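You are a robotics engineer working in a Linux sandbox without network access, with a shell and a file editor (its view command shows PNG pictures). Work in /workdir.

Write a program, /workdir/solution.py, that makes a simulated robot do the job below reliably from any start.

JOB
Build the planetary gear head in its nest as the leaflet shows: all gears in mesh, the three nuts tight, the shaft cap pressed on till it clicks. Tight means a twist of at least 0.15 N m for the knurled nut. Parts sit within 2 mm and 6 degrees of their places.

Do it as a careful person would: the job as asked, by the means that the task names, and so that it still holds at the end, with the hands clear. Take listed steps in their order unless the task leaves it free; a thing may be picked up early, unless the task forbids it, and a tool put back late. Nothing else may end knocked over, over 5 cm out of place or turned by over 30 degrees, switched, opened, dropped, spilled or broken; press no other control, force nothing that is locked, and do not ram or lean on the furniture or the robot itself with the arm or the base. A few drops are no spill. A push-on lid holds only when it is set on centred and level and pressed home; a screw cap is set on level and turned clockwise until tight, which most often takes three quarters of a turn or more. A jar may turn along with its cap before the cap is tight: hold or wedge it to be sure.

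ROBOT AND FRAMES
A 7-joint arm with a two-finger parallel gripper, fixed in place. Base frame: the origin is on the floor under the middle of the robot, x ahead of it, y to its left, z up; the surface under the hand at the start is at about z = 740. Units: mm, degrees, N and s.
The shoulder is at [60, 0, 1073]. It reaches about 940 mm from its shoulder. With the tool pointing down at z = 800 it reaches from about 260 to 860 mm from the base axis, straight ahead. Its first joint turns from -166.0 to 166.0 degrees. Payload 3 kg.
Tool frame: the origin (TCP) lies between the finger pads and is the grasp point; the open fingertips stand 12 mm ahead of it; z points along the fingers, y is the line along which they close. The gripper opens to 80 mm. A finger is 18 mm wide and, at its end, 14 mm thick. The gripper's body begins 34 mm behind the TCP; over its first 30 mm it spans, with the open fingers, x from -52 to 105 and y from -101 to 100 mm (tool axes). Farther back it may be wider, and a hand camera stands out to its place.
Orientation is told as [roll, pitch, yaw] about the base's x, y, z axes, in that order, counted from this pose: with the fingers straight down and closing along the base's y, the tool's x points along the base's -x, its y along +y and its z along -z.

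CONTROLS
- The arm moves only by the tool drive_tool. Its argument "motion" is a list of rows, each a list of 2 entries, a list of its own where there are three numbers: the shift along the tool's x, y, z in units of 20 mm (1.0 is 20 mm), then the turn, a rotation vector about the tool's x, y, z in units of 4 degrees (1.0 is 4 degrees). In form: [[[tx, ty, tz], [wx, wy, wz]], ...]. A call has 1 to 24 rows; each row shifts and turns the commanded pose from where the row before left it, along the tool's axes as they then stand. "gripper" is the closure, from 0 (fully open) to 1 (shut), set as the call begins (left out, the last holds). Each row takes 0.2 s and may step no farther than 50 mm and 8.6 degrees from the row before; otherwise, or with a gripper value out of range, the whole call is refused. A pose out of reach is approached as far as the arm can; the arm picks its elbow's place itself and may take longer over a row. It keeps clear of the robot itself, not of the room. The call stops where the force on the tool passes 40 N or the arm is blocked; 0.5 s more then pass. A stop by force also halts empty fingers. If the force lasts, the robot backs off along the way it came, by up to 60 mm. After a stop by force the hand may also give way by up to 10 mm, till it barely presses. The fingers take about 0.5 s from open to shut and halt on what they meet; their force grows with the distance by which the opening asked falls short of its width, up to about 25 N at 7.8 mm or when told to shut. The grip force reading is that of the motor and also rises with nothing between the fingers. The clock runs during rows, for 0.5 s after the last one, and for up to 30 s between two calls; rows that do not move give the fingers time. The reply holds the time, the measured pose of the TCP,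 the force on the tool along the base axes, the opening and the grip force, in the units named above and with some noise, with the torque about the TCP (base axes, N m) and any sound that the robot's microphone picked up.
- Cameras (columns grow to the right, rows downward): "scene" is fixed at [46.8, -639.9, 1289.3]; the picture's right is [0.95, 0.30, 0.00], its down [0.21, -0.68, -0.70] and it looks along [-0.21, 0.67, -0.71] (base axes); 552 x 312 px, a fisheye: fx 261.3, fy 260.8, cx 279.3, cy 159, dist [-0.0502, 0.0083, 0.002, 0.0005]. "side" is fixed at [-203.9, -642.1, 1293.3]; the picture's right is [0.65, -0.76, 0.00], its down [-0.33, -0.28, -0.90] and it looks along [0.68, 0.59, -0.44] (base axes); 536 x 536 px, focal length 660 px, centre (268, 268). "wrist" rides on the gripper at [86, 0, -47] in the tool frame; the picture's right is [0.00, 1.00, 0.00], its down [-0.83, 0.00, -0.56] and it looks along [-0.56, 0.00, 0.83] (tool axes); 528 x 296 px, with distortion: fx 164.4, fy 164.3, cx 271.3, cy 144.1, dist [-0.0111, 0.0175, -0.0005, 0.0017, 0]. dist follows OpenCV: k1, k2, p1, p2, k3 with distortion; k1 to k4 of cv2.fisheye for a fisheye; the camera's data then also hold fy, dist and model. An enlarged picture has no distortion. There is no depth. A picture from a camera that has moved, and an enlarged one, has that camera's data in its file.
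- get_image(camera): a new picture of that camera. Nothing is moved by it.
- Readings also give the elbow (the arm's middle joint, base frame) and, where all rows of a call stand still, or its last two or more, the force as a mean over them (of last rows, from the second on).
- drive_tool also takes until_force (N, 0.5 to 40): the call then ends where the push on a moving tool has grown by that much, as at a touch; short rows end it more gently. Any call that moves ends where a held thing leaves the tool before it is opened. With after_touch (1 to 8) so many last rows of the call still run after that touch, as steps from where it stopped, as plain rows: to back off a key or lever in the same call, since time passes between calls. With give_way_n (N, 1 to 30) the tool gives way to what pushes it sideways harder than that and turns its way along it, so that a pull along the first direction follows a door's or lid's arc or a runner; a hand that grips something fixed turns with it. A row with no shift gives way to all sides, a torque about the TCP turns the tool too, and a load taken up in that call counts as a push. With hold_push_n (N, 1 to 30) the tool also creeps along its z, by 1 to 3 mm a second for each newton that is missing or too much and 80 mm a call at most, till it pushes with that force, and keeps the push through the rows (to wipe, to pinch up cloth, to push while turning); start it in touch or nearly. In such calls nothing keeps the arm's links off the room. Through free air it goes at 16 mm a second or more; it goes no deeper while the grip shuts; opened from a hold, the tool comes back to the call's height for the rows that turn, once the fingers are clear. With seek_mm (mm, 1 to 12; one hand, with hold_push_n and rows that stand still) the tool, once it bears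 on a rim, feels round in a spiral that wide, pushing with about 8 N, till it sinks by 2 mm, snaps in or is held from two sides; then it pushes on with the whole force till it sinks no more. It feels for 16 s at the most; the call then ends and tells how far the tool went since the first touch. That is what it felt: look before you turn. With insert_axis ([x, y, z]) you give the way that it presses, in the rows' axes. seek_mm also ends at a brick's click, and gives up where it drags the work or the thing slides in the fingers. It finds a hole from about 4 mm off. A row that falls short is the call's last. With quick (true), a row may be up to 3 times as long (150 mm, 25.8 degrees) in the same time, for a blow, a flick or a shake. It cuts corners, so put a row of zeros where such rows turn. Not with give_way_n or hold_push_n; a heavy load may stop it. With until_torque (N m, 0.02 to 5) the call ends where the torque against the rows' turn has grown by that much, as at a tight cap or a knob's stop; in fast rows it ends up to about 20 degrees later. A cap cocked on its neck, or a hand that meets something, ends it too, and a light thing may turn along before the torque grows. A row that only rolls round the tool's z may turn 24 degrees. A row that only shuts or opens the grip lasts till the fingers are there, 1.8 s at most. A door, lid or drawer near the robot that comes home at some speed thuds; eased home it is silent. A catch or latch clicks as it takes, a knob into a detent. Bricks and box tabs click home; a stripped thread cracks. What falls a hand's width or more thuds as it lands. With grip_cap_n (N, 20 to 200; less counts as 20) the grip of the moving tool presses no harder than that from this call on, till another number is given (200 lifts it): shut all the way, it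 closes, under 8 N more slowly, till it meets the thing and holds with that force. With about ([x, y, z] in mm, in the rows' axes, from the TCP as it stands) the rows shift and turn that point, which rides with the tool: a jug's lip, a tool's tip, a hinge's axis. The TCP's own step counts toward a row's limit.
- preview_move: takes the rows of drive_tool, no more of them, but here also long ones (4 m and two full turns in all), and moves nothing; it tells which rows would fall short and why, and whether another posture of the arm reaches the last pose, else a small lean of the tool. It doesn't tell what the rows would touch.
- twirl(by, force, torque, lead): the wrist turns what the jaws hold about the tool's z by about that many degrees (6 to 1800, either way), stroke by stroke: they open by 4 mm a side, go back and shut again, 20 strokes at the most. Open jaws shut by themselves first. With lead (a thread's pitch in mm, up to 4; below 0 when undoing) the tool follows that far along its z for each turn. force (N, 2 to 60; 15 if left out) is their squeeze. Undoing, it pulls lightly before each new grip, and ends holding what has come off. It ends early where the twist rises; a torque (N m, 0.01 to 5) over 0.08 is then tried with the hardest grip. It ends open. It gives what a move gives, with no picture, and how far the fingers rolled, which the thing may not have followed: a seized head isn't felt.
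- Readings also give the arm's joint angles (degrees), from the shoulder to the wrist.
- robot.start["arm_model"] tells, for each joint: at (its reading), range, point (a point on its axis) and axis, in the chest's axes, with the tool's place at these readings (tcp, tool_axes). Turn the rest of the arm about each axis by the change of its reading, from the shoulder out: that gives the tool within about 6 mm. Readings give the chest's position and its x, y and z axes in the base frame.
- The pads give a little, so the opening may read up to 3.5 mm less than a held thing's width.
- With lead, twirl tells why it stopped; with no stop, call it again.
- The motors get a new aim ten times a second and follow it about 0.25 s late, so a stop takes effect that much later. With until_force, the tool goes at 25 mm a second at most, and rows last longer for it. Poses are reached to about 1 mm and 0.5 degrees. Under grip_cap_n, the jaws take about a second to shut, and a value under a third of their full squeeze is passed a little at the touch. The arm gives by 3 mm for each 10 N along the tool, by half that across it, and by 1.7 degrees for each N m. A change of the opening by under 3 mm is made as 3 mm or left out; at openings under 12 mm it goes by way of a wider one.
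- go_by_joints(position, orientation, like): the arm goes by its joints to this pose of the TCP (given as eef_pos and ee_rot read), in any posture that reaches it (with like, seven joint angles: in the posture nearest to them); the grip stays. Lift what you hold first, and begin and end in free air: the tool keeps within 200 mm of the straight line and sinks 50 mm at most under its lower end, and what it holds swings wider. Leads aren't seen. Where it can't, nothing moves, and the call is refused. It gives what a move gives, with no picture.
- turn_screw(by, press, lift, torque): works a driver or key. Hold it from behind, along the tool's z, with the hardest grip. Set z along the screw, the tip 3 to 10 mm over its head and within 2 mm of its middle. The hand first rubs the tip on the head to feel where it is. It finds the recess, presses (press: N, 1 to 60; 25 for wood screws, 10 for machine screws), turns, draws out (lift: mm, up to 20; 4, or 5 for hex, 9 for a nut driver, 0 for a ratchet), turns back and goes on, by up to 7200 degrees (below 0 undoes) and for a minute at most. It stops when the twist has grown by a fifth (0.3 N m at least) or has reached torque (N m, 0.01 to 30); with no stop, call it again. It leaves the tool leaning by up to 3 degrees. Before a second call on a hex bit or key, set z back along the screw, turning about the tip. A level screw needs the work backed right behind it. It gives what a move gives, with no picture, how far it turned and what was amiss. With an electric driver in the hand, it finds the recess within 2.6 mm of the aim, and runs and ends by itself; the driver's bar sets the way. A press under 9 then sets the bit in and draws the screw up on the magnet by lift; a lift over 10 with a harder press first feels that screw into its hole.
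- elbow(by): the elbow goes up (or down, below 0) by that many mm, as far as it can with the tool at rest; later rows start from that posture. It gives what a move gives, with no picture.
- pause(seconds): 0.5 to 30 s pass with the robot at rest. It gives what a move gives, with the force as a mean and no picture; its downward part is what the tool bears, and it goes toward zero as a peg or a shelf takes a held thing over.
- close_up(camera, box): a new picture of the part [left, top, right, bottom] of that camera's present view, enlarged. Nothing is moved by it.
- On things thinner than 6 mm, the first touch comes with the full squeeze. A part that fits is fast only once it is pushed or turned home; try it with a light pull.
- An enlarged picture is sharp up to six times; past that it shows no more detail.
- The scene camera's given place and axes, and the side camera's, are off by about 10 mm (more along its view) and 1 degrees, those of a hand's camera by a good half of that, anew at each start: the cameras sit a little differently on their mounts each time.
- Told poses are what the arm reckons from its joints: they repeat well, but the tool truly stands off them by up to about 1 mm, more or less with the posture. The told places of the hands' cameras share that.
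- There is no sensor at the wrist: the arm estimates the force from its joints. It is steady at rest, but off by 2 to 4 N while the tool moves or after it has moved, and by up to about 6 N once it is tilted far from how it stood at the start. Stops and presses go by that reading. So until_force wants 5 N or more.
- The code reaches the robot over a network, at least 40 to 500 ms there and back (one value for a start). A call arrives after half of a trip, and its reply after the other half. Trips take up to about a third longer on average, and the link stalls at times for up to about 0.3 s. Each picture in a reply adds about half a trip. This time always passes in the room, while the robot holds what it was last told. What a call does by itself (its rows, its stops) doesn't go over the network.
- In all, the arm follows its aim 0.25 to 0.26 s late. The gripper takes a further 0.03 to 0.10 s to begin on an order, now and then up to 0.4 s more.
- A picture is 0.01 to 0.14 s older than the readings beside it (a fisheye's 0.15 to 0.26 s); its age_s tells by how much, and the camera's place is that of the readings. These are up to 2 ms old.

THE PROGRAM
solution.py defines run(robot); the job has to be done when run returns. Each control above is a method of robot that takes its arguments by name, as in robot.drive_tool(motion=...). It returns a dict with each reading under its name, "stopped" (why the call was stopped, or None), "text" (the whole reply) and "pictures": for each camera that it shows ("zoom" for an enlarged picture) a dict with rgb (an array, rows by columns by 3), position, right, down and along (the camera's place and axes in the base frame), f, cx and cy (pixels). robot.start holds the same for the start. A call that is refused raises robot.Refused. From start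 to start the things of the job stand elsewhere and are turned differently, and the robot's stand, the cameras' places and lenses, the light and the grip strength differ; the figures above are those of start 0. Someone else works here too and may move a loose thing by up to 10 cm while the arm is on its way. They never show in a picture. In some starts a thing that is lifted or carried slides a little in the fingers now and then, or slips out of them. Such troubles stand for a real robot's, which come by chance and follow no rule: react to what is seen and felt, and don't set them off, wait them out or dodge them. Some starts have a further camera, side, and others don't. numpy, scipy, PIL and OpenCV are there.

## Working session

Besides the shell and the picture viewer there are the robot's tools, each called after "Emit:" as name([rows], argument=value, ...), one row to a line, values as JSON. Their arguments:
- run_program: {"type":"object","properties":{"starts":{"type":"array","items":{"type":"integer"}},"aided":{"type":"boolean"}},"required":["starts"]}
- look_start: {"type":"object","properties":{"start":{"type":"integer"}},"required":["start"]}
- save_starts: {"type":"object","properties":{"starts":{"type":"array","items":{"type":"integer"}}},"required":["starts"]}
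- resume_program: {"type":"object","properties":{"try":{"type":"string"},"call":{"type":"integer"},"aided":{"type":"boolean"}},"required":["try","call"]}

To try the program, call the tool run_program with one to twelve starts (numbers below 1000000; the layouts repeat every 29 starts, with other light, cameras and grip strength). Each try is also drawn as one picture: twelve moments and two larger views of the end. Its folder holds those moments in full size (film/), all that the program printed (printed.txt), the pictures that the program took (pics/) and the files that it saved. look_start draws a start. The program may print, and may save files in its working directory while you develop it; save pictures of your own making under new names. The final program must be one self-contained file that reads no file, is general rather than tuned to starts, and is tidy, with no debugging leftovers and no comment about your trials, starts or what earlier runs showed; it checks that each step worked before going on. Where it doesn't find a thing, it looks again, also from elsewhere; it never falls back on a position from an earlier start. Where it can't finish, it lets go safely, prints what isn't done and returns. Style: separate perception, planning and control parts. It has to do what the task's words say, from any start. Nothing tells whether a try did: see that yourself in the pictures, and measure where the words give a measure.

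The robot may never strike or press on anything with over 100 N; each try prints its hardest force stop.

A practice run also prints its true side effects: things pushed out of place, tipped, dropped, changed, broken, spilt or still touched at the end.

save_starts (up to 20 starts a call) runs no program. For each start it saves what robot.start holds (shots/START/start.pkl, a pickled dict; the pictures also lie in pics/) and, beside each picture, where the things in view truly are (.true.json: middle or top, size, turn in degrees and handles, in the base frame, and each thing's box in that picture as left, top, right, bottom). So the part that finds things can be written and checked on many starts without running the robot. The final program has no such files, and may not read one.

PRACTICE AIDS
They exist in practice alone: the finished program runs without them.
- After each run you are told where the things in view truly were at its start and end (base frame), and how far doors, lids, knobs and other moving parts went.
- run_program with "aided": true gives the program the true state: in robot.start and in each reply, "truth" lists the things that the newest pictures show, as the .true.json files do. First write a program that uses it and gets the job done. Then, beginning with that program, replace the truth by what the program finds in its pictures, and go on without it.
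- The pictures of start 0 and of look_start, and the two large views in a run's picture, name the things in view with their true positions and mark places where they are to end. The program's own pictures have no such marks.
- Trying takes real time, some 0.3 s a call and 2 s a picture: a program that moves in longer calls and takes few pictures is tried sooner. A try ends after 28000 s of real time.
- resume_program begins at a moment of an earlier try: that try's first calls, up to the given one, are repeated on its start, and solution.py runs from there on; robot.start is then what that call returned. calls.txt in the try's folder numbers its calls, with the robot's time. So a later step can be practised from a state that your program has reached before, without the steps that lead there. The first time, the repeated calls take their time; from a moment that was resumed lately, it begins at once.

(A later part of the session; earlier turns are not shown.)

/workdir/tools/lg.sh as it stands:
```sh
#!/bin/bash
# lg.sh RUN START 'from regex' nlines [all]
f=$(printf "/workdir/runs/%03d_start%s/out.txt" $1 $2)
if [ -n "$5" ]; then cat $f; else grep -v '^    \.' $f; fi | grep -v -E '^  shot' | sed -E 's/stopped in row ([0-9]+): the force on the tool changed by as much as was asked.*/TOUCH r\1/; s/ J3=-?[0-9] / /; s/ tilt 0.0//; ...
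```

```bash
cd /workdir; cat src/60_job.py
```

```text
# ======================================================================================
# The job: looking round
# ======================================================================================

class Scout:
    """Moves the camera about and keeps the record of the bench up to date."""
    SURVEY_HEIGHTS = (320.0, 230.0, 380.0)
    NEST_VIEWS = ((-90, 35, 0, 100), (0, 110, 60, 150), (0, 0, -70, 130), (0, 35, 0, 100),
                  (90, 35, 0, 100), (170, 35, 0, 100))   # heading; the TCP ahead, aside and above

    def __init__(self, arm, camera, bench):
        self.arm, self.camera, self.bench = arm, camera, bench
        self.mat = None
        self.nest_views = []
        self.doubts = []

    def place_nest(self, nest):
        self.bench.nest, self.bench.table = nest, nest[2, 3]
        self.bench.fixed = [Thing(NEST, nest)] + self.bench.fixed[1:]

    def find_nest(self):
        """Looks for the nest from one place after another, until close views bear out what is seen."""
        self.arm.unfold()
        for radius, azimuth in product((400.0, 500.0), (azimuth_of(self.arm.tool[:3, 3]), 0, 50, -50, 100, -100)):
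            with suppress(Trouble):
                self.glimpse_nest(overview(azimuth, self.bench, radius))
                self.calibrate()
                return
        raise Lost("the nest is nowhere to be seen")

    def glimpse_nest(self, tool):
        self.arm.travel(tool)
        self.camera.mount = np.zeros(6)
        view = self.camera.whole()
        spot = spot_nest(view, self.bench.table)
        nest = None if spot is None else fit_nest(self.camera.framing(Thing(NEST, upright(spot)).hull(15)), spot)
        if nest is None:
            raise Trouble("the nest is not in view")
        self.place_nest(nest)
        self.bench.blocks = [wall_block(nest)]
        self.mat = mat_colour(view, nest)

    def find_leaflet(self):
        """Finds the leaflet's stand, which the hand has to keep clear of. Gives the view that shows it."""
        for ahead, aside, lean in ((130, 0, -10), (60, 0, 0), (100, 120, -10), (100, -120, -10)):
            tool = tool_pose(transform(self.bench.nest, [ahead, aside, 360]), yaw_of(self.bench.nest), lean)
            self.arm.travel(leaned_into_reach(tool))
            view = self.camera.whole()
            if self.place_leaflet(view):
                return view
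        raise Trouble("the leaflet is nowhere to be seen")

    def place_leaflet(self, view):
        found = find_leaflet(view, self.mat, self.bench.nest)
        if found:
            self.bench.blocks = [wall_block(self.bench.nest), leaflet_block(*found)]
        return bool(found)

    def calibrate(self):
        """Learns the camera's true mount and the nest's exact place."""
        bench = self.bench
        leaflet_view = self.find_leaflet()
        self.nest_views = [self.camera.framing(bench.fixed[0].hull())]
        for turn, ahead, aside, above in self.NEST_VIEWS:
            heading = azimuth_of(bench.nest[:3, 3]) + turn
            tool = upright(bench.base[:3, 3], heading) @ tool_pose([ahead, aside, above], 0)
            if reachable(tool) and in_free_air(tool, FULL_OPENING, bench, bench.obstacles()):
                self.arm.travel(tool)
                self.nest_views.append(self.camera.framing(bench.fixed[0].hull()))
        self.camera.mount, nest = calibrate(self.nest_views, bench.nest, self.camera.mount)
        if agreement(NEST, nest, self.nest_views) < 0.5:
            raise Trouble("the nest does not look as it should")
        self.place_nest(nest)
        leaflet_view.set_mount(self.camera.mount)
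        self.place_leaflet(leaflet_view)

    def touch_nest(self):
        """Feels the height of the nest, and ties the camera's measures to it."""
        arm, bench = self.arm, self.bench
        tool = plan_press(bench.base[:3, 3], 0, heading_of(arm.tool), bench.obstacles())
        arm.open_to(0)
        arm.travel(raised(tool, 20))
        if not arm.feel(35, step=1.0):
            raise Trouble("the nest cannot be felt where it was seen")
        error = arm.tool[2, 3] - tool[2, 3]
        arm.rise(20)
        self.camera.mount, nest = calibrate(self.nest_views, raised(bench.nest, error), self.camera.mount)
        self.place_nest(nest)
        for thing in bench.loose + bench.fixed[1:]:
            thing.frame = raised(thing.frame, error)

    def note(self, thing):
        """Puts a thing on the record, in the place of any that was thought to be right there."""
        bench, shape = self.bench, thing.shape
        if shape is HOLDER:
            bench.fixed = [other for other in bench.fixed if other.shape is not HOLDER] + [thing]

        def distance(other):
            return level_distance(other.middle, thing.middle)

        bench.loose = [other for other in bench.loose if distance(other) > 0.6 * (other.shape.radius + shape.radius)]
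        alike = [other for other in bench.loose if other.shape is shape]
        if alike and len(alike) >= bench.wanted.count(shape) and min(map(distance, alike)) < 50 + shape.radius:
            bench.loose.remove(min(alike, key=distance))
        if shape is not HOLDER:
            bench.loose.append(thing)

    def scan(self):
        """Takes stock of what the camera sees from where it is."""
        bench, view = self.bench, self.camera.whole()
        gone = vanished(view, self.mat, bench)
        bench.loose = [thing for thing in bench.loose if thing not in gone]
        for patch in new_patches(view, self.mat, bench, 46):
            middle = patch.mean(0)
            zoom, found = None, True
            for _ in range(3):
                known = silhouette(view, bench.loose + bench.fixed[1:], 3.0)
                rest = patch[view.sample(known.astype(np.float32), view.project(patch)[None])[0] < 0.5]
                if not found or len(rest) < 0.15 * len(patch):
                    break
                zoom = zoom or self.camera.framing(middle + (patch - middle) * 1.15 + unit(patch - middle) * 14)
                found = identify(zoom, self.mat, bench, rest)
                if found:
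                    self.note(found)
                elif len(rest) > 25:
                    self.doubts.append(rest.mean(0))

    def surplus(self, shape):
        """How many more of that shape are on the record than there must be."""
        known = [thing.shape for thing in self.bench.loose + self.bench.fixed]
        return known.count(shape) - ([step.shape for step in STEPS] + [HOLDER]).count(shape)

    def missing(self):
        return {shape for shape in self.bench.wanted + [HOLDER] if self.surplus(shape) < 0}

    def survey(self, found, near=None, heights=SURVEY_HEIGHTS):
        """Looks all over the table, beginning near that point, until `found` says yes."""
        arm, bench = self.arm, self.bench
        arm.open_to(FULL_OPENING)
        for height in heights:
            cells = bench_cells(bench)
            while not found():
                close = cells[np.linalg.norm((cells - near)[:, :2], axis=1) < 130] if near is not None else []
                tool = len(close) and next_look(close, height, arm.goal, FULL_OPENING, bench)
                if not isinstance(tool, np.ndarray):
                    tool = next_look(cells, height, arm.goal, FULL_OPENING, bench)
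                if tool is None:
                    break
                cells = cells[~covered(cells, tool, bench)]
                arm.travel(tool)
                self.scan()
            self.check_doubts(found)

    def check_doubts(self, found):
        """Takes a closer look at patches that could not be made out."""
        doubts, self.doubts, seen = self.doubts, [], []
        for point in doubts:
            others = seen + [thing.middle for thing in self.bench.loose + self.bench.fixed]
            if not found() and all(level_distance(point, other) > 35 for other in others):
                seen.append(point)
                with suppress(Trouble):
                    ring = point + 45 * direction(np.arange(0, 360, 45))
                    self.arm.travel(look_pose(ring, azimuth_of(point), 190, self.bench))
                    self.scan()
        self.doubts = []

    def review(self, things, found):
        """Takes a closer look at things on the record, as the one that is sought may have been taken for another."""
        for thing in things:
            if not found() and thing in self.bench.loose:
                with suppress(Trouble):
                    self.look_closely(thing, azimuth_of(thing.middle))

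    def find(self, shape):
        """The handiest loose thing of that shape."""
        def candidates():
            return [thing for thing in self.bench.loose if thing.shape is shape]

        if not candidates():
            self.review([thing for thing in self.bench.loose if self.surplus(thing.shape) > 0], candidates)
            self.survey(candidates)
            self.review(list(self.bench.loose), candidates)
        if not candidates():
            raise Lost(f"no {shape.name} is to be seen")
        return min(candidates(), key=lambda thing: (tilt_of(thing.frame) > 10,
                                                    level_distance(thing.middle, self.bench.nest[:3, 3])))

    def look_closely(self, thing, heading):
        """Makes the thing out anew from near by. Gives it and the view; or None, if it is no longer there."""
        bench = self.bench
        self.arm.travel(look_pose(thing.hull(), heading, max(150, thing.top - bench.table + 120), bench))
        view = self.camera.framing(thing.hull(14))
        bench.loose.remove(thing)
        seen = identify(view, self.mat, bench, view.ground(view.project(thing.hull()), bench.table), thing)
        if seen:
            self.note(seen)
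        if not seen or seen.shape is not thing.shape:
            self.survey(lambda: thing.shape not in self.missing(), thing.middle, self.SURVEY_HEIGHTS[:1])
            return None
        if seen.shape.period and not seen.shape.keyed and not lies_tilted(seen.frame):
            seen.frame = seen.frame @ upright([0, 0, 0], tooth_phase(view, seen.frame))
        return seen, view


# ======================================================================================
# The job: taking parts up and setting them down
# ======================================================================================

class Handler:
    """Gets a part into the hand so that it can be built in."""

    def __init__(self, scout):
        self.scout, self.arm, self.camera, self.bench = scout, scout.arm, scout.camera, scout.bench

    def plan_grip(self, thing, seats):
        """A grip for the thing, or None; and whether it can be built in with that grip or has to be moved first."""
        grip = seats and not overhangs_nest(thing, self.bench) and plan_straight_grip(thing, seats, self.bench)
        if grip:
            return grip, True
        ways = [thing, thing.reversed()] if thing.shape.reversible and lies_tilted(thing.frame) else [thing]
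        options = [(*plan, way.frame) for way in ways if (plan := plan_moving_grip(way, self.bench))]
        _, grip, thing.frame = min(options, key=lambda option: option[0], default=(0, None, thing.frame))
        return grip, False

    def take(self, thing, seats):
        """Takes the thing up if it suits the seats, and tells so; else gets it to a better place."""
        grip, _ = self.plan_grip(thing, seats)
        if grip:
            self.arm.open_to(HOLDS[thing.shape].width + grip.gap)
        looked = self.scout.look_closely(thing, heading_of(grip.tool_for(thing)) if grip else azimuth_of(thing.middle))
        if not looked:
            return False
        thing, view = looked
        for _ in range(2):
            grip, ready = self.plan_grip(thing, seats)
            if not grip:
                self.work_free(thing)
                return False
            if self.hover(thing, view, grip):
                self.pick(thing, grip)
                if not ready:
                    self.set_down()
                return ready
            self.arm.rise_clear()
        raise Trouble(f"it cannot be told which way up the {thing.shape.name} is")

    def take_off(self, thing, view):
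        """Takes up a part that is stuck on the gear head."""
        self.bench.loose.append(thing)
        try:
            grip, _ = self.plan_grip(thing, [])
            if grip and self.hover(thing, view, grip):
                self.pick(thing, grip)
        finally:
            self.bench.loose = [other for other in self.bench.loose if other is not thing]

    def fetch(self, shape, seats):
        for _ in range(9):
            if self.take(self.scout.find(shape), seats):
                return
        raise Trouble(f"the {shape.name} does not come to stand where it can be taken")

    def hover(self, thing, first_view, grip):
        """Goes over the thing and measures it once more. Tells whether it is the way up that it was taken to be."""
        arm, hold, before = self.arm, HOLDS[thing.shape], tilt_of(thing.frame)
        arm.open_to(hold.width + grip.gap)
        arm.travel(raised(grip.tool_for(thing), grip.depth(thing) + 2))
        views = [first_view, self.camera.framing(thing.hull(5))]
        frame, score = measure_either_way_up(thing, views, self.bench.neighbours(thing))
        if score < LEAST_AGREEMENT:
            raise Trouble(f"the {thing.shape.name} is not where it was just now")
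        thing.frame = frame
        return abs(tilt_of(frame) - before) < 90

    def pick(self, thing, grip):
        """Sinks onto the thing from just above it, grips it and lifts it."""
        arm, shape, hold = self.arm, thing.shape, HOLDS[thing.shape]
        tool, depth = grip.tool_for(thing), grip.depth(thing)
        arm.settle(raised(tool, depth), tolerance=min(0.9, grip.gap / 10))
        if arm.feel(depth, 8.0, 4.0) and arm.tool[2, 3] > tool[2, 3] + 2:
            raise Trouble(f"the fingers met something on their way to the {shape.name}")
        arm.shut()
        if not arm.grips(shape):
            arm.open_to(hold.width + grip.gap)
            raise Trouble(f"the fingers did not get hold of the {shape.name}")
        self.bench.loose.remove(thing)
        frame = fit_gripped(thing, hold.pinch, self.camera.framing(thing.hull(3)), self.bench.neighbours(thing))
        arm.load = load_of(Thing(shape, frame), arm.tool)
        arm.rise(14, 3.5)

    def work_free(self, thing):
        """Gets a thing away from a place where it cannot be taken in its usual way."""
        arm, rough = self.arm, lies_tilted(thing.frame) and plan_rough_grip(thing, self.bench)
        if not rough:
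            self.drag(thing)
            return
        opening, tool = rough
        arm.open_to(opening)
        arm.travel(raised(tool, 18))
        if arm.feel(18, 8.0, 3.0) and arm.tool[2, 3] > tool[2, 3] + 4:
            raise Trouble(f"the fingers met something on their way to the {thing.shape.name}")
        arm.shut()
        if arm.opening < LEAST_OPENING:
< truncated lines 306-332 >
...rasp = inverse(self.arm.tool) @ frame

    def set_down(self):
        """Stands the load on a free place of the mat."""
        arm, load = self.arm, self.arm.load
        tool = plan_set_down(load, arm.tool, self.bench)
        stand = load.at(tool)
        arm.travel(raised(tool, 28 if load.askew else 18))
        if not load.askew:
            self.look_at_load()
            arm.follow(line(arm.goal, raised(load.tool_for(stand.frame), 8), 4.0))
        arm.feel(36 if load.askew else 14)
        stand = load.at(arm.tool)
        arm.open_to(max(HOLDS[load.shape].width * (not load.askew), arm.opening) + HOLDS[load.shape].gap)
        rest = load.shape.falls_to(tilt_of(stand.frame))
        yaw = bearing_of(stand.frame[:3, 2]) if 0 < rest < 180 else yaw_of(stand.frame)
        frame = resting_pose(load.shape, rest, yaw, np.array([*stand.middle[:2], self.bench.table]))
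        self.bench.loose.append(Thing(load.shape, frame))
        arm.rise_clear()

    def clear_nest(self):
        """Moves away whatever reaches into the room of the gear head."""
        for _ in range(6):
            in_the_way = [thing for thing in self.bench.loose if overhangs_nest(thing, self.bench)]
            if not in_the_way:
                return
            self.take(in_the_way[0], [])
        raise Trouble(f"the {in_the_way[0].shape.name} is still in the way")


# ======================================================================================
# The job: screwing a nut on
# ======================================================================================

class NutRunner:
    """Turns a nut down its stud in long strokes. The fingertips stay above the hub, which is in their way."""
    WRIST_BACK, STROKE = -190.0, 290.0
    TIPS_TIGHTENING, TIPS_TURNING, TIPS_RETURNING = UPPER_HUB_TOP + np.array([1.8, 2.8, 5.0])
    LAST_BIT, TIGHT = 0.8, 0.15

    def __init__(self, arm, camera, bench, seat):
        self.arm, self.camera, self.bench, self.seat = arm, camera, bench, seat

    def over_stud(self, tips):
        height = self.bench.base[2, 3] + tips + FINGERTIP
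        return tool_pose([*self.seat[:2, 3], height], heading_of(self.arm.goal))

    def gap(self):
        """How far the nut is above its seat, as seen between the open fingers."""
        self.arm.open_to(HOLDS[NUT].width + HOLDS[NUT].slack)
        view = self.camera.framing(Thing(NUT, raised(self.seat, 3)).hull(8))
        frame, score = fit_seated(NUT, self.seat, view, 9, [])
        if score < LEAST_AGREEMENT:
            raise Trouble("the nut is not seen on its stud")
        return frame[2, 3] - self.seat[2, 3]

    def stroke(self, angle, sink):
        arm = self.arm
        sag = np.clip(arm.goal[2, 3] - arm.tool[2, 3], -0.7, 0.7)
        arm.roll(raised(arm.goal, sag - sink), angle, shut=True)
        if not arm.grips(NUT):
            raise Trouble("the nut is not between the fingers")

    def find_thread(self):
        """Turns the nut backwards on the stud's tip, and then forwards under a light push."""
        self.stroke(self.WRIST_BACK - self.arm.joints[6], 0.5)
        self.stroke(self.STROKE, 1.2)

    def wind_back(self, tips):
        """Turns the open hand back for the next stroke, and sinks till the fingertips are at that height."""
        arm = self.arm
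        arm.roll(self.over_stud(self.TIPS_RETURNING), self.WRIST_BACK - arm.joints[6], self.TIPS_RETURNING - tips)

    def run_down(self):
        """Turns the nut until there is only a last bit to go."""
        before = np.inf
        for _ in range(14):
            gap = self.gap()
            if gap < self.LAST_BIT + 0.35:
                return
            if gap > max(4.5, before - 0.3):
                self.find_thread()
                before = np.inf
            else:
                self.wind_back(self.TIPS_TURNING + max(0.0, gap - 4.3))
                self.stroke(min(self.STROKE, 360 * (gap - self.LAST_BIT) / STUD_PITCH), 0.8)
                before = gap
        raise Trouble("the nut does not run down its stud")

    def tighten(self):
        """Turns the nut home. Unless the twist is felt to be enough, a full stroke with the hardest grip follows."""
        self.wind_back(self.TIPS_TIGHTENING)
        twist = self.arm.tighten()
        if twist < self.TIGHT:
            self.wind_back(self.TIPS_TIGHTENING)
            self.stroke(self.STROKE, 0.0)
        if self.gap() > 1.2:
            raise Trouble("the nut has stopped short of its seat")

    def screw_on(self):
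        """Begins with the nut in the fingers on its stud's tip, or with it on the stud and the hand above it."""
        if self.arm.load:
            self.find_thread()
        else:
            self.arm.travel(self.over_stud(STUD_TOP + NUT.height + 6))
            self.arm.open_to(HOLDS[NUT].width + HOLDS[NUT].slack)
            self.arm.settle(self.over_stud(self.TIPS_RETURNING), tolerance=0.6)
        self.run_down()
        self.tighten()


# ======================================================================================
# The job: building the gear head
# ======================================================================================

class Builder:
    """Carries out the steps of the leaflet and checks each of them."""
    ATTEMPTS = 8
    SEEN_WITHIN, FELT_WITHIN = 2.6, 1.4
    LIGHT_PUSH, FIRM_PUSH = 13, 28

    def __init__(self, handler):
        self.handler, self.scout = handler, handler.scout
        self.arm, self.camera, self.bench = handler.arm, handler.camera, handler.bench
        self.pins = None
        self.stage = []    # the top carrier and the planet gears on it
        self.seat = None   # the seat that the present part has been brought to

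    def install(self, step):
        """Builds the step's part in. After a trouble it goes on from wherever the part is then."""
        self.seat, self.bench.mishaps, trouble = None, [], None
        for _ in range(self.ATTEMPTS):
            try:
                if trouble:
                    self.recover(step, trouble)
                if self.seat is None:
                    self.bring(step)
                self.finish(step)
                return
            except Lost:
                raise
            except Trouble as new_trouble:
                trouble = new_trouble
                if not isinstance(trouble, Dropped):
                    self.bench.mishaps.append(self.arm.target)
                print(f"Trying again, as {trouble}.")
        raise Trouble(f"the {step.shape.name} did not go in")

    def recover(self, step, trouble):
        """Gets the hand free and finds the part again, on its seat or on the table."""
        arm, place = self.arm, self.arm.tool[:3, 3]
        if arm.load:
            self.handler.set_down()
            self.seat = None
            return
        if self.seat is not None:
            least = PLAIN_AGREEMENT if isinstance(trouble, Dropped) else LEAST_AGREEMENT
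            if level_distance(place, self.seat[:3, 3]) < 110 and self.locate(step)[1] > least:
                return
        arm.rise_clear()
        if self.seat is not None or isinstance(trouble, Dropped):
            self.seat = None
            self.scout.survey(lambda: step.shape not in self.scout.missing(), place, Scout.SURVEY_HEIGHTS[:1])

    def seats(self, step):
        return seats_of(step, self.bench.base, self.pins)

    def bring(self, step):
        self.handler.clear_nest()
        self.handler.fetch(step.shape, self.seats(step))
        self.insert(step)

    def insert(self, step):
        """Lowers the load into its seat, as far as it can go while it is held."""
        arm, load, hold = self.arm, self.arm.load, HOLDS[step.shape]
        choice = best_seat(load, self.seats(step), self.bench.obstacles())
        if choice is None:
            raise Trouble(f"the {step.shape.name} is not held so that it can be built in")
        self.seat = seat = choice[1]

        def height():
            return load.at(arm.tool).position[2] - seat[2, 3]

        for _ in range(2):
            arm.travel(raised(load.tool_for(seat), step.entry + 10))
            self.handler.look_at_load()
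            target = load.tool_for(seat)
            lowest = max(step.rest, release_height(target, hold.width + hold.slack, self.bench.obstacles()))
            arm.settle(raised(target, step.entry + 2.5), load.grasp[:3, 3])
            for radius in (0.8, 1.5, 2.3, None):
                arm.feel(height() - lowest + 2, 7.0)
                if height() > lowest + 1.2 and radius:
                    arm.work_in(load.at(arm.goal).position, radius, step.wiggle, 8, height() - lowest)
                if height() <= lowest + 1.2:
                    return
            arm.rise(step.entry + 4 - height(), 3.0)
        raise Trouble(f"the {step.shape.name} does not slide into its place")

    def finish(self, step):
        """Gets the part that is on its seat all the way home, lets it go and makes sure that it sits well."""
        if step.shape is NUT:
            NutRunner(self.arm, self.camera, self.bench, self.seat).screw_on()
        if step.nudge and self.arm.load:
            self.arm.clicked = False
            self.arm.bear_down(self.LIGHT_PUSH, 8)
        if self.arm.load or step.shape is NUT:
            self.release(step.shape)
        if step.push_fit and not self.press_home(step, self.FIRM_PUSH):
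            raise Trouble(f"the {step.shape.name} is not pressed home")
        frame, score, view = self.locate(step)
        if not self.sits_well(frame, score) and step.shape is not NUT:
            self.press_home(step, self.LIGHT_PUSH)
            frame, score, view = self.locate(step)
        if self.sits_well(frame, score):
            self.record(step, upright(self.seat[:3, 3], yaw_of(frame)), view)
            return
        if score > LEAST_AGREEMENT and step.shape is not NUT:
            self.handler.take_off(Thing(step.shape, frame), view)
        raise Trouble(f"the {step.shape.name} is not seen in its seat")

    def release(self, shape):
        self.arm.open_to(HOLDS[shape].width + HOLDS[shape].slack)
        self.arm.rise(max(shape.height, 20), 4.0)

    def press_home(self, step, force):
        """Presses on the part with the fingertips, in wider and wider circles. Tells whether it goes home."""
        arm, hold = self.arm, HOLDS[step.shape]
        top = transform(self.seat, (hold.top or step.shape.height) * UP)
        obstacles = Obstacles(self.bench.fixed + [Thing(step.shape, self.seat)], self.bench.blocks)
        tool = plan_press(top, hold.spread, heading_of(arm.tool), obstacles)
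        above = step.entry + 5
        arm.travel(raised(tool, max(above, self.bench.base[2, 3] + STUD_TOP + 5 - top[2])))
        arm.open_to(hold.spread)
        arm.settle(raised(tool, above), tolerance=0.6)
        arm.feel(above + 3)
        arm.bear_down(force, 22)
        for radius in (1.2, 2.0, 2.6, None):
            home = arm.tool[2, 3] - tool[2, 3] < self.FELT_WITHIN and (arm.clicked or step.shape is not CAP)
            if home or not radius:
                break
            arm.work_in(top, radius, step.wiggle, force)
        arm.bear_down(3, 5)
        arm.rise(25, 4.0)
        return home

    def sits_well(self, frame, score):
        error = inverse(self.seat) @ frame
        return score > LEAST_AGREEMENT and abs(error[2, 3]) < self.SEEN_WITHIN and tilt_of(error) < 3

    def locate(self, step):
        """Looks for the part on its seat, from other sides too unless it plainly sits well.
        Gives its pose, how well that agrees with the picture, and the picture."""
        bench, looks = self.bench, []
        part = Thing(step.shape, raised(self.seat, max(0, step.entry - 14)))
        top = max(thing.top for thing in bench.fixed + [part])
        middle = self.seat[:3, 3] if step.shape is NUT else bench.base[:3, 3]
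        for heading in heading_of(self.arm.tool) + np.array([0, 120, -120]):
            tool = tool_pose([*(middle + 25 * direction(heading))[:2], top + 34], heading)
            if reachable(tool) or not looks:
                self.arm.travel(tool)
                looks.append(self.look_at_seat(step))
                if looks[-1][1] > PLAIN_AGREEMENT and self.sits_well(*looks[-1][:2]):
                    break
        return max(looks, key=lambda look: look[1] + 0.15 * self.sits_well(*look[:2]))

    def look_at_seat(self, step):
        self.arm.open_to(FULL_OPENING)
        if step.shape in (STEEL_PLANET, NYLON_PLANET):
            view = self.camera.framing(Thing(PINS, self.pins).hull(14))
            self.seat = self.follow_pins(view, step.place) @ self.seat
        else:
            view = self.camera.framing(Thing(step.shape, self.seat).hull(8))
        blockers = [thing for thing in self.bench.fixed if thing.shape not in (NEST, HOLDER)]
        return *fit_seated(step.shape, self.seat, view, step.entry + 3, blockers), view

    def follow_pins(self, view, planets):
        """Measures how the top carrier stands now, and turns it so on the record. Gives the motion."""
        blockers = [thing for thing in self.bench.fixed[1:] if thing not in self.stage]
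        pins = fit_pins(self.pins, planets, view, blockers)
        turn, self.pins = pins @ inverse(self.pins), pins
        for thing in self.stage:
            thing.frame = turn @ thing.frame
        return turn

    def record(self, step, frame, view):
        bench, thing = self.bench, Thing(step.shape, frame)
        if step.shape in (OUTPUT_CARRIER, STAGE_CARRIER):
            yaw = yaw_of(bench.base) + wrap(yaw_of(inverse(bench.base) @ frame), 120)
            self.stage, self.pins = [], upright(transform(frame, HOLDS[step.shape].top * UP), yaw)
            self.follow_pins(view, 0)
        if step.shape in (OUTPUT_CARRIER, STAGE_CARRIER, STEEL_PLANET, NYLON_PLANET):
            self.stage.append(thing)
        bench.fixed.append(thing)
        bench.wanted.remove(step.shape)


def withdraw(handler):
    """Puts down what the hand still holds, and takes it clear of everything."""
    arm, bench = handler.arm, handler.bench
    for _ in range(4):
        try:
            if arm.load:
                handler.set_down()
            arm.travel(overview(azimuth_of(arm.tool[:3, 3]), bench))
            return
        except Trouble:
            bench.mishaps.append(arm.target)


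def run(robot):
    bench = Bench(wanted=[step.shape for step in STEPS])
    arm = Arm(robot, bench)
    scout = Scout(arm, Camera(robot, arm), bench)
    handler = Handler(scout)
    try:
        scout.find_nest()
        scout.survey(lambda: not scout.missing(), bench.nest[:3, 3], Scout.SURVEY_HEIGHTS[:2])
        scout.touch_nest()
        builder = Builder(handler)
        for step in STEPS:
            builder.install(step)
        print("The gear head is built.")
    except (Trouble, robot.Refused) as trouble:
        print(f"Stopped: {trouble}. Not built in: {', '.join(shape.name for shape in bench.wanted)}.")
    withdraw(handler)
```

```bash
cd /workdir; bash tools/lg.sh 39 142 'STEP steel planet gear/2' 230
```

```text
==== STEP steel planet gear/2 call 286 real 1099
  plan (grip(114.0, 0.0) lean 0 gap 10, True) heading -246
   #287 drive n1 gripp=0.575 t532 [375.2 339.4 880.3] [0.3 0.0 146.4] F[1 -1 -1] w34.3 g0 J3=19 J7=-96 
> look_closely steel planet gear [250.00 554.28 740.10] yaw -0.0 -246.00
  identify look_closely [250.08 554.17] -> steel planet gear [251.78 553.50 740.10] yaw -0.0
  plan (grip(114.0, 0.0) lean 0 gap 10, True) heading -238
> hover steel planet gear [251.78 553.50 740.10] yaw 7.9 view grip(114.0, 0.0) lean 0 gap 10
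  measure [251.79 553.48 740.06] yaw 7.9 moved [ 0.01 -0.02 -0.04] score 0.72
> pick steel planet gear [251.79 553.48 740.06] yaw 7.9 grip(114.0, 0.0) lean 0 gap 10
   #297 drive n3 until=8 t550 [252.0 553.8 757.0] [0.1 -0.1 121.8] F[0 0 0] w34.3 g0 J3=14 J7=-38 
     tips -29.1 
   #298 drive n1 gripp=1 t550 [252.0 553.7 757.0] [0.1 -0.1 121.7] F[0 0 0] w23.4 g38 J3=14 J7=-38 
  shut [-0.09 -0.07 16.94] change [-0.19 -0.06  0.  ] [ 0. -0. -0.] score 0.82 phase -0.8
> insert steel planet gear/2
  held steel planet gear [-0.15  0.31 16.81] change [-0.06  0.38 -0.13] [ 0.01 -0.1  -0.  ] score 0.84 phase 0.1
   #308 drive n7 until=7 t567 [401.7 306.9 824.8] [0.0 0.0 86.3] F[0 -1 2] w23.4 g38 J7=-40 
     tips 38.7 load [-8.85 -17.42 33.89] yaw -72.6 tilt 0.1
> finish steel planet gear/2
   #309 drive n1 gripp=0.662 t568 [401.4 307.2 824.8] [0.1 0.0 85.8] F[-2 0 3] w27.6 g0 J7=-39 
   #313 drive n1 gripp=0 t574 [396.8 350.6 880.2] [0.0 0.0 85.8] F[-1 -1 -1] w80.1 g0 J3=13 J7=-37 
  pins 2 [0.73 -0.10 27.30] yaw 0.8
  seated steel planet gear [0.29 -0.30 1.08] yaw -0.0 tilt 0.1 score 0.91
==== STEP stage carrier/0 call 314 real 1181
  plan (grip(312.0, 0.0) lean 0 gap 10, True) heading 44
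   #315 drive n1 gripp=0.188 t576 [396.8 350.6 880.2] [0.0 0.0 85.8] F[-1 -1 -1] w65.1 g0 J3=13 J7=-37 
> look_closely stage carrier [323.06 242.61 740.10] yaw 91.6 43.61
  identify look_closely [324.72 243.77] -> stage carrier [323.63 243.04 740.10] yaw 91.5
  plan (grip(312.0, 0.0) lean 0 gap 10, True) heading 43
> hover stage carrier [323.63 243.04 740.10] yaw 91.5 view grip(312.0, 0.0) lean 0 gap 10
  measure [323.60 243.04 740.28] yaw 91.5 moved [-0.03 -0.01  0.18] score 0.72
> pick stage carrier [323.60 243.04 740.28] yaw 91.5 grip(312.0, 0.0) lean 0 gap 10
   #323 drive n7 until=8 t591 [324.3 243.3 760.3] [-0.2 0.0 43.6] F[1 0 1] w65.1 g0 J7=6 
     tips -25.8 
   #324 drive n1 gripp=1 t592 [324.2 243.2 760.4] [-0.2 0.0 43.6] F[0 -1 1] w54.9 g38 J7=6 
  shut [ 0.69  0.92 20.12] change [ 0.15  0.87 -0.  ] [0.   0.   0.04] score 0.80 
> insert stage carrier/0
   #327 drive n17  t596 [333.0 253.3 871.8] [-0.1 0.1 51.4] F[0 -2 -1] w0.0 g29 J7=-10 heard: thud | stopped in row 10: the held thing left the tool; the commanded pose is now the measured o
! insert the stage carrier slipped out of the fingers
PRINT Trying again, as the stage carrier slipped out of the fingers.
> recover stage carrier/0 the stage carrier slipped out of the fingers
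   #330 drive n1 gripp=0 t600 [410.9 345.3 880.4] [-0.1 0.1 51.4] F[-2 -2 -1] w80.1 g0 J7=-5 
  seated stage carrier [-0.13 0.43 -1.29] yaw 11.8 tilt 0.4 score 0.28
  seated stage carrier [-0.38 -0.05 1.67] yaw 18.6 tilt 0.5 score 0.26
> survey fn [333.  253.3 871.8] (320.00)
   #336 elbow n0 by=200 t612 [302.8 349.0 986.2] [-0.2 20.1 -176.1] F[2 2 0] w80.1 g0 J3=12 J7=-107 out of reach, approached as far as the arm can: row 1
  patches 1
  identify scan [340.35 164.41] -> stage carrier [340.61 174.50 740.10] yaw -153.7
  plan (grip(228.0, 0.0) lean 0 gap 10, True) heading 74
   #340 drive n1 gripp=0.188 t619 [302.5 349.2 986.2] [0.3 20.1 -175.9] F[0 1 -2] w65.1 g0 J3=13 J7=-107 
> look_closely stage carrier [340.61 174.50 740.10] yaw -153.7 74.34
  identify look_closely [341.39 176.36] -> stage carrier [340.88 174.29 740.10] yaw -113.7
  plan (grip(192.0, 0.0) lean 0 gap 10, True) heading 78
> hover stage carrier [340.88 174.29 740.10] yaw -113.7 view grip(192.0, 0.0) lean 0 gap 10
  measure [340.46 174.18 740.03] yaw -113.8 moved [-0.41 -0.11 -0.07] score 0.24
! hover the stage carrier is not where it was just now
PRINT Trying again, as the stage carrier is not where it was just now.
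> recover stage carrier/0 the stage carrier is not where it was just now
  plan (grip(168.0, 0.0) lean 0 gap 10, True) heading 54
> look_closely stage carrier [340.88 174.29 740.10] yaw -113.7 54.35
  identify look_closely [342.18 175.78] -> stage carrier [340.83 174.21 740.10] yaw 53.1
  plan (grip(48.0, 0.0) lean 0 gap 10, True) heading -259
> hover stage carrier [340.83 174.21 740.10] yaw 53.1 view grip(48.0, 0.0) lean 0 gap 10
  measure [340.73 174.17 739.89] yaw 53.3 moved [-0.09 -0.05 -0.21] score 0.33
> pick stage carrier [340.73 174.17 739.89] yaw 53.3 grip(48.0, 0.0) lean 0 gap 10
   #355 drive n7 until=8 t652 [340.5 173.5 760.5] [0.0 0.4 101.5] F[-1 1 0] w65.1 g0 J7=-58 
     tips -25.6 
   #356 drive n1 gripp=1 t653 [340.4 173.4 760.6] [-0.1 0.3 101.5] F[-1 1 0] w54.9 g38 J7=-58 
  shut [-0.77  0.4  20.71] change [ 0.02  0.37 -0.  ] [-0.    0.    0.44] score 0.32 
> insert stage carrier/0
  held stage carrier [-0.8   0.06 20.74] change [-0.02 -0.34  0.03] [ 0.01 -0.31  0.04] score 0.36 
   #365 drive n10 until=7 t667 [396.0 324.9 833.3] [0.0 0.6 97.9] F[-2 0 1] w54.9 g38 J3=17 J7=-46 TOUCH r6
     tips 47.2 load [0.27 -0.51 38.45] yaw 4.1 tilt 0.1
   #366 drive n24 hold_=8 t672 [396.5 325.4 833.1] [-0.1 0.8 97.8] F[-1 -1 7] w54.9 g38 J3=17 J7=-45 
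     tips 47.0 load [0.97 -0.60 38.25] yaw 4.0 tilt 0.2
   #367 drive n7 until=7 t673 [396.3 325.4 833.4] [0.1 0.8 97.9] F[-2 0 4] w54.9 g38 J3=17 J7=-45 TOUCH r3
     tips 47.3 load [0.77 -0.41 38.55] yaw 4.1 tilt 0.3
   #368 drive n24 hold_=8 t679 [396.1 325.2 833.1] [-0.2 0.6 97.6] F[-1 -1 8] w54.9 g38 J3=17 J7=-45 
     tips 47.0 load [0.62 -0.42 38.25] yaw 3.8 tilt 0.1
   #369 drive n7 until=7 t680 [395.7 325.4 833.2] [-0.1 0.7 97.7] F[-1 0 2] w54.9 g38 J3=17 J7=-45 TOUCH r4
     tips 47.1 load [0.42 -0.00 38.35] yaw 3.9 tilt 0.1
   #370 drive n24 hold_=8 t685 [396.6 324.6 832.8] [-0.1 0.6 97.9] F[-1 -2 5] w54.9 g38 J3=18 J7=-45 
     tips 46.7 load [0.51 -1.17 37.95] yaw 4.1
   #371 drive n7 until=7 t687 [395.9 324.8 832.8] [-0.1 0.7 98.0] F[-2 0 0] w54.9 g38 J3=18 J7=-45 TOUCH r3
     tips 46.7 load [0.14 -0.56 37.95] yaw 4.2 tilt 0.1
  held stage carrier [-0.94  0.17 19.99] change [-0.14  0.11 -0.74] [ 0.09 -0.5  -0.55] score 0.36 
   #378 drive n9 until=7 t696 [395.7 325.2 832.7] [-0.1 1.2 97.5] F[0 -1 1] w54.9 g38 J3=18 J7=-44 TOUCH r6
     tips 46.6 load [0.18 -0.09 38.59] yaw 4.2 tilt 0.1
   #379 drive n24 hold_=8 t701 [396.5 325.4 832.6] [0.0 1.0 97.7] F[0 1 6] w54.9 g38 J3=18 J7=-44 
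     tips 46.5 load [0.90 -0.44 38.49] yaw 4.4 tilt 0.1
   #380 drive n7 until=7 t702 [396.6 325.3 832.6] [0.1 1.1 97.7] F[0 1 0] w54.9 g38 J3=18 J7=-44 TOUCH r4
     tips 46.5 load [0.85 -0.59 38.49] yaw 4.4 tilt 0.1
   #381 drive n24 hold_=8 t708 [396.0 325.6 832.4] [0.0 1.2 97.3] F[-2 1 8] w54.9 g38 J3=18 J7=-43 
     tips 46.3 load [0.65 -0.00 38.29] yaw 4.0 tilt 0.1
   #382 drive n7 until=7 t709 [395.7 325.6 832.3] [0.0 1.3 97.3] F[-1 -1 0] w54.9 g38 J3=18 J7=-43 TOUCH r4
     tips 46.2 load [0.42 0.18 38.19] yaw 4.0 tilt 0.2
   #383 drive n24 hold_=8 t715 [395.6 325.3 832.1] [0.0 1.1 97.6] F[-1 -1 5] w54.9 g38 J3=19 J7=-43 
     tips 46.0 load [0.18 0.10 37.99] yaw 4.3
   #384 drive n6 until=7 t716 [395.5 325.3 832.1] [0.1 1.2 97.7] F[-1 1 -3] w54.9 g38 J3=19 J7=-43 TOUCH r3
     tips 46.0 load [0.06 0.16 37.99] yaw 4.4 tilt 0.1
! insert the stage carrier does not slide into its place
PRINT Trying again, as the stage carrier does not slide into its place.
> recover stage carrier/0 the stage carrier does not slide into its place
> set_down
   #387 elbow n0 by=200 t721 [205.0 358.3 879.3] [0.4 1.3 113.7] F[0 1 -2] w54.9 g38 J3=35 J7=-49 out of reach, approached as far as the arm can: row 1
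  held stage carrier [-1.05  0.01 19.75] change [-0.11 -0.16 -0.24] [-0.   -0.11 -0.17] score 0.29 
   #391 drive n10 until=6 t728 [204.4 360.2 759.6] [0.0 1.0 112.8] F[0 0 2] w54.9 g38 J3=13 J7=-16 TOUCH r8
     tips -26.5 load [-109.95 160.32 -34.27] yaw 19.7 tilt 0.2
   #392 drive n1 gripp=0.188 t729 [204.3 360.2 759.6] [0.0 1.0 112.8] F[0 0 1] w65.1 g0 J3=13 J7=-16 
  plan (grip(48.0, 0.0) lean 0 gap 10, True) heading -247
> look_closely stage carrier [204.14 360.80 740.10] yaw 64.8 -247.20
   #395 elbow n0 by=200 t734 [180.4 417.5 842.9] [-0.3 0.2 112.6] F[0 0 0] w65.1 g0 J3=35 J7=-27 out of reach, approached as far as the arm can: row 1
  identify look_closely [203.5  362.71] -> stage carrier [203.86 361.15 740.10] yaw 117.0
  plan (grip(0.0, 0.0) lean 0 gap 10, True) heading -243
> hover stage carrier [203.86 361.15 740.10] yaw 117.0 view grip(0.0, 0.0) lean 0 gap 10
   #399 elbow n0 by=200 t741 [204.1 361.5 842.4] [0.2 -0.2 117.0] F[-1 0 0] w65.1 g0 J3=38 J7=-45 out of reach, approached as far as the arm can: row 1
  measure [203.92 361.08 739.90] yaw 117.1 moved [ 0.06 -0.07 -0.2 ] score 0.33
> pick stage carrier [203.92 361.08 739.90] yaw 117.1 grip(0.0, 0.0) lean 0 gap 10
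   #403 drive n7 until=8 t746 [203.3 361.1 760.5] [-0.2 0.1 117.0] F[-1 0 0] w65.1 g0 J3=14 J7=-19 
     tips -25.6 
   #404 drive n1 gripp=1 t748 [203.3 361.2 760.6] [-0.3 0.1 117.0] F[-1 0 0] w54.9 g38 J3=14 J7=-19 
  shut [ 0.48  0.08 20.7 ] change [0.14 0.01 0.  ] [-0.    0.    0.67] score 0.31 
> insert stage carrier/0
   #407 drive n17  t751 [203.8 361.2 878.0] [0.0 0.1 117.0] F[-2 1 0] w0.0 g28 J3=42 J7=-55 heard: thud | stopped in row 7: the held thing left the tool; the commanded pose is now the measur
! insert the stage carrier slipped out of the fingers
PRINT Trying again, as the stage carrier slipped out of the fingers.
> recover stage carrier/0 the stage carrier slipped out of the fingers
> survey fn [203.8 361.2 878. ] (320.00)
   #408 drive n1 gripp=0 t752 [203.9 361.0 877.9] [0.0 0.1 117.0] F[-1 0 0] w79.4 g0 J3=42 J7=-55 
   #410 elbow n0 by=200 t756 [205.7 386.9 986.4] [-0.1 19.9 108.3] F[-1 -1 -1] w79.4 g0 J3=49 J7=-35 out of reach, approached as far as the arm can: row 1
  patches 1
  identify scan [345.32 418.53] -> stage carrier [339.50 415.07 740.10] yaw -146.0
  plan (grip(276.0, 0.0) lean -18 gap 10, False) heading -230
   #414 drive n1 gripp=0.188 t762 [205.3 386.8 986.4] [-0.1 19.9 107.8] F[-1 0 -2] w64.4 g0 J3=49 J7=-34 
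> look_closely stage carrier [339.50 415.07 740.10] yaw -146.0 -230.01
   #416 elbow n0 by=200 t765 [301.0 460.1 985.9] [0.4 0.2 129.6] F[-1 0 -2] w64.4 g0 J3=42 J7=-66 out of reach, approached as far as the arm can: row 1
  identify look_closely [338.37 416.56] -> stage carrier [340.01 414.62 740.10] yaw -146.0
  plan (grip(264.0, 0.0) lean -18 gap 10, False) heading -242
> hover stage carrier [340.01 414.62 740.10] yaw -146.0 view grip(264.0, 0.0) lean -18 gap 10
  measure [339.87 414.59 740.15] yaw -146.3 moved [-0.14 -0.03  0.05] score 0.29
> pick stage carrier [339.87 414.59 740.15] yaw -146.3 grip(264.0, 0.0) lean -18 gap 10
   #425 drive n8 until=8 t786 [339.4 417.1 760.2] [-0.2 17.7 117.9] F[-1 0 -1] w64.4 g0 J3=19 J7=-25 
     tips -25.9 
   #426 drive n1 gripp=1 t787 [339.4 417.0 760.1] [-0.2 17.7 117.9] F[-1 1 -1] w54.9 g37 J3=19 J7=-25 
  shut [-3.66  0.16 19.78] change [0.17 0.11 0.06] [-0.32  0.    1.01] score 0.41 
> set_down
   #430 elbow n0 by=200 t792 [244.4 461.8 825.2] [-0.5 17.4 142.6] F[0 0 -1] w54.9 g38 J3=13 J7=-42 out of reach, approached as far as the arm can: row 1
  held stage carrier [-3.51  0.08 19.75] change [ 0.15 -0.09 -0.02] [ 0.04 -0.12  0.32] score 0.43 
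   #434 drive n10 until=6 t798 [245.0 461.4 759.8] [-0.1 17.8 143.2] F[0 0 0] w54.9 g38 J3=10 J7=-36 TOUCH r9
     tips -26.3 load [-9.52 199.63 -34.18] yaw -167.5
   #435 drive n1 gripp=0.188 t799 [245.0 461.4 759.7] [-0.1 17.8 143.2] F[1 0 0] w64.8 g0 J3=10 J7=-36 
  plan (grip(240.0, 0.0) lean 0 gap 10, True) heading -242
> look_closely stage carrier [247.13 459.74 740.10] yaw -122.4 -242.36
  identify look_closely [246.29 461.62] -> stage carrier [247.29 460.06 740.10] yaw -67.4
  plan (grip(180.0, 0.0) lean 0 gap 10, True) heading -247
> hover stage carrier [247.29 460.06 740.10] yaw -67.4 view grip(180.0, 0.0) lean 0 gap 10
  measure [247.31 460.03 739.89] yaw -67.6 moved [ 0.03 -0.03 -0.21] score 0.32
> pick stage carrier [247.31 460.03 739.89] yaw -67.6 grip(180.0, 0.0) lean 0 gap 10
   #444 drive n7 until=8 t816 [247.3 460.3 760.9] [-0.1 0.1 112.4] F[0 -1 -1] w64.8 g0 J3=12 J7=-30 
     tips -25.2 
   #445 drive n1 gripp=1 t817 [247.4 460.3 760.9] [-0.1 0.1 112.4] F[0 -1 -1] w54.9 g38 J3=12 J7=-30 
  shut [ 0.25  0.36 21.01] change [ 0.07  0.34 -0.  ] [ 0.   -0.   -1.13] score 0.28 
> insert stage carrier/0
  held stage carrier [ 0.19  0.3  20.91] change [-0.06 -0.07 -0.11] [ 0.12 -0.32 -0.02] score 0.33 
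   #454 drive n9 until=7 t830 [396.1 325.7 833.9] [-0.1 0.4 100.2] F[-1 2 0] w54.9 g38 J3=10 J7=-51 TOUCH r6
     tips 47.8 load [0.20 -0.64 38.90] yaw -123.8 tilt 0.1
   #455 drive n24 hold_=8 t836 [395.6 326.7 833.6] [-0.2 0.5 100.0] F[-1 1 6] w54.9 g37 J3=10 J7=-50 
     tips 47.5 load [0.56 0.37 38.60] yaw -124.0 tilt 0.2
   #456 drive n7 until=7 t837 [395.4 326.9 833.6] [-0.1 0.6 100.0] F[-2 0 0] w54.9 g38 J3=11 J7=-50 TOUCH r3
     tips 47.5 load [0.51 0.64 38.60] yaw -124.0 tilt 0.2
   #457 drive n24 hold_=8 t842 [396.9 325.5 833.4] [-0.2 0.5 100.0] F[0 -1 7] w54.9 g38 J3=11 J7=-50 
     tips 47.3 load [0.63 -1.40 38.40] yaw -124.0 tilt 0.2
   #458 drive n7 until=7 t843 [396.3 325.1 833.5] [-0.2 0.6 100.0] F[0 1 0] w54.9 g38 J3=11 J7=-50 TOUCH r3
     tips 47.4 load [-0.10 -1.29 38.50] yaw -124.0 tilt 0.3
   #459 drive n24 hold_=8 t849 [396.6 326.2 833.5] [-0.2 0.5 100.1] F[1 0 6] w54.9 g38 J3=12 J7=-50 
     tips 47.4 load [0.91 -0.70 38.50] yaw -123.9 tilt 0.2
   #460 drive n7 until=7 t850 [396.1 326.3 833.3] [0.0 0.6 100.1] F[0 0 1] w54.9 g38 J3=12 J7=-50 TOUCH r3
     tips 47.2 load [0.55 -0.26 38.30] yaw -123.9 tilt 0.2
  held stage carrier [-0.09  0.41 20.6 ] change [-0.29  0.12 -0.3 ] [ 0.03 -0.53 -0.19] score 0.32 
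   #469 drive n9 until=7 t862 [395.6 326.2 833.3] [0.0 1.0 100.1] F[-1 0 0] w54.9 g38 J3=12 J7=-49 TOUCH r6
     tips 47.2 load [0.12 0.21 38.60] yaw -123.7 tilt 0.1
   #470 drive n24 hold_=8 t868 [397.2 326.0 832.9] [-0.2 0.8 99.8] F[0 -1 7] w54.9 g38 J3=13 J7=-48 
     tips 46.8 load [1.20 -1.05 38.19] yaw -124.0 tilt 0.3
   #471 drive n7 until=7 t869 [396.2 325.5 832.8] [0.0 1.0 99.9] F[2 -1 -1] w54.9 g38 J3=13 J7=-48 TOUCH r3
     tips 46.7 load [0.04 -0.71 38.10] yaw -123.9 tilt 0.1
   #472 drive n24 hold_=8 t874 [397.0 326.0 833.0] [-0.1 0.9 99.7] F[0 -3 5] w54.9 g38 J3=14 J7=-48 
     tips 46.9 load [1.01 -0.91 38.30] yaw -124.1 tilt 0.2
   #473 drive n7 until=7 t876 [395.8 326.3 832.5] [0.2 0.9 99.7] F[-1 -1 -1] w54.9 g38 J3=14 J7=-48 TOUCH r3
     tips 46.4 load [0.29 0.21 37.80] yaw -124.1 tilt 0.2
   #474 drive n24 hold_=8 t881 [395.9 326.0 832.3] [0.2 1.0 100.0] F[-2 -2 6] w54.9 g38 J3=14 J7=-48 
     tips 46.2 load [0.13 -0.10 37.60] yaw -123.8 tilt 0.2
   #475 drive n7 until=7 t882 [395.9 325.9 832.2] [0.1 1.0 100.1] F[0 -1 -2] w54.9 g38 J3=14 J7=-48 TOUCH r3
     tips 46.1 load [0.09 -0.19 37.50] yaw -123.7 tilt 0.1
! insert the stage carrier does not slide into its place
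PRINT Trying again, as the stage carrier does not slide into its place.
PRINT Stopped: the stage carrier did not go in. Not built in: stage carrier, short ring gear, nylon planet gear, nylon planet gear, nylon planet gear, input pinion, input flange, knurled nut
> set_down
   #478 elbow n0 by=200 t887 [204.8 360.3 879.5] [0.3 1.1 113.2] F[0 1 -3] w54.9 g37 J3=30 J7=-48 out of reach, approached as far as the arm can: row 1
  held stage carrier [-0.28  0.07 19.7 ] change [-0.19 -0.34 -0.91] [ 0.22 -0.49 -0.47] score 0.36 
   #482 drive n10 until=6 t894 [203.4 361.8 759.8] [-0.1 1.4 113.2] F[-1 -2 -1] w54.9 g37 J3=11 J7=-19 TOUCH r9
     tips -26.3 load [-109.89 161.33 -34.00] yaw -110.1 tilt 0.4
   #483 drive n1 gripp=0.188 t895 [203.4 361.8 759.8] [-0.1 1.4 113.1] F[-1 -2 -1] w64.8 g0 J3=11 J7=-19 
   #487 elbow n0 by=200 t904 [206.2 371.4 1079.4] [-0.1 0.0 68.6] F[0 0 -1] w64.8 g0 J3=27 J7=-12 out of reach, approached as far as the arm can: row 1
END real 2204 cpu 170
```

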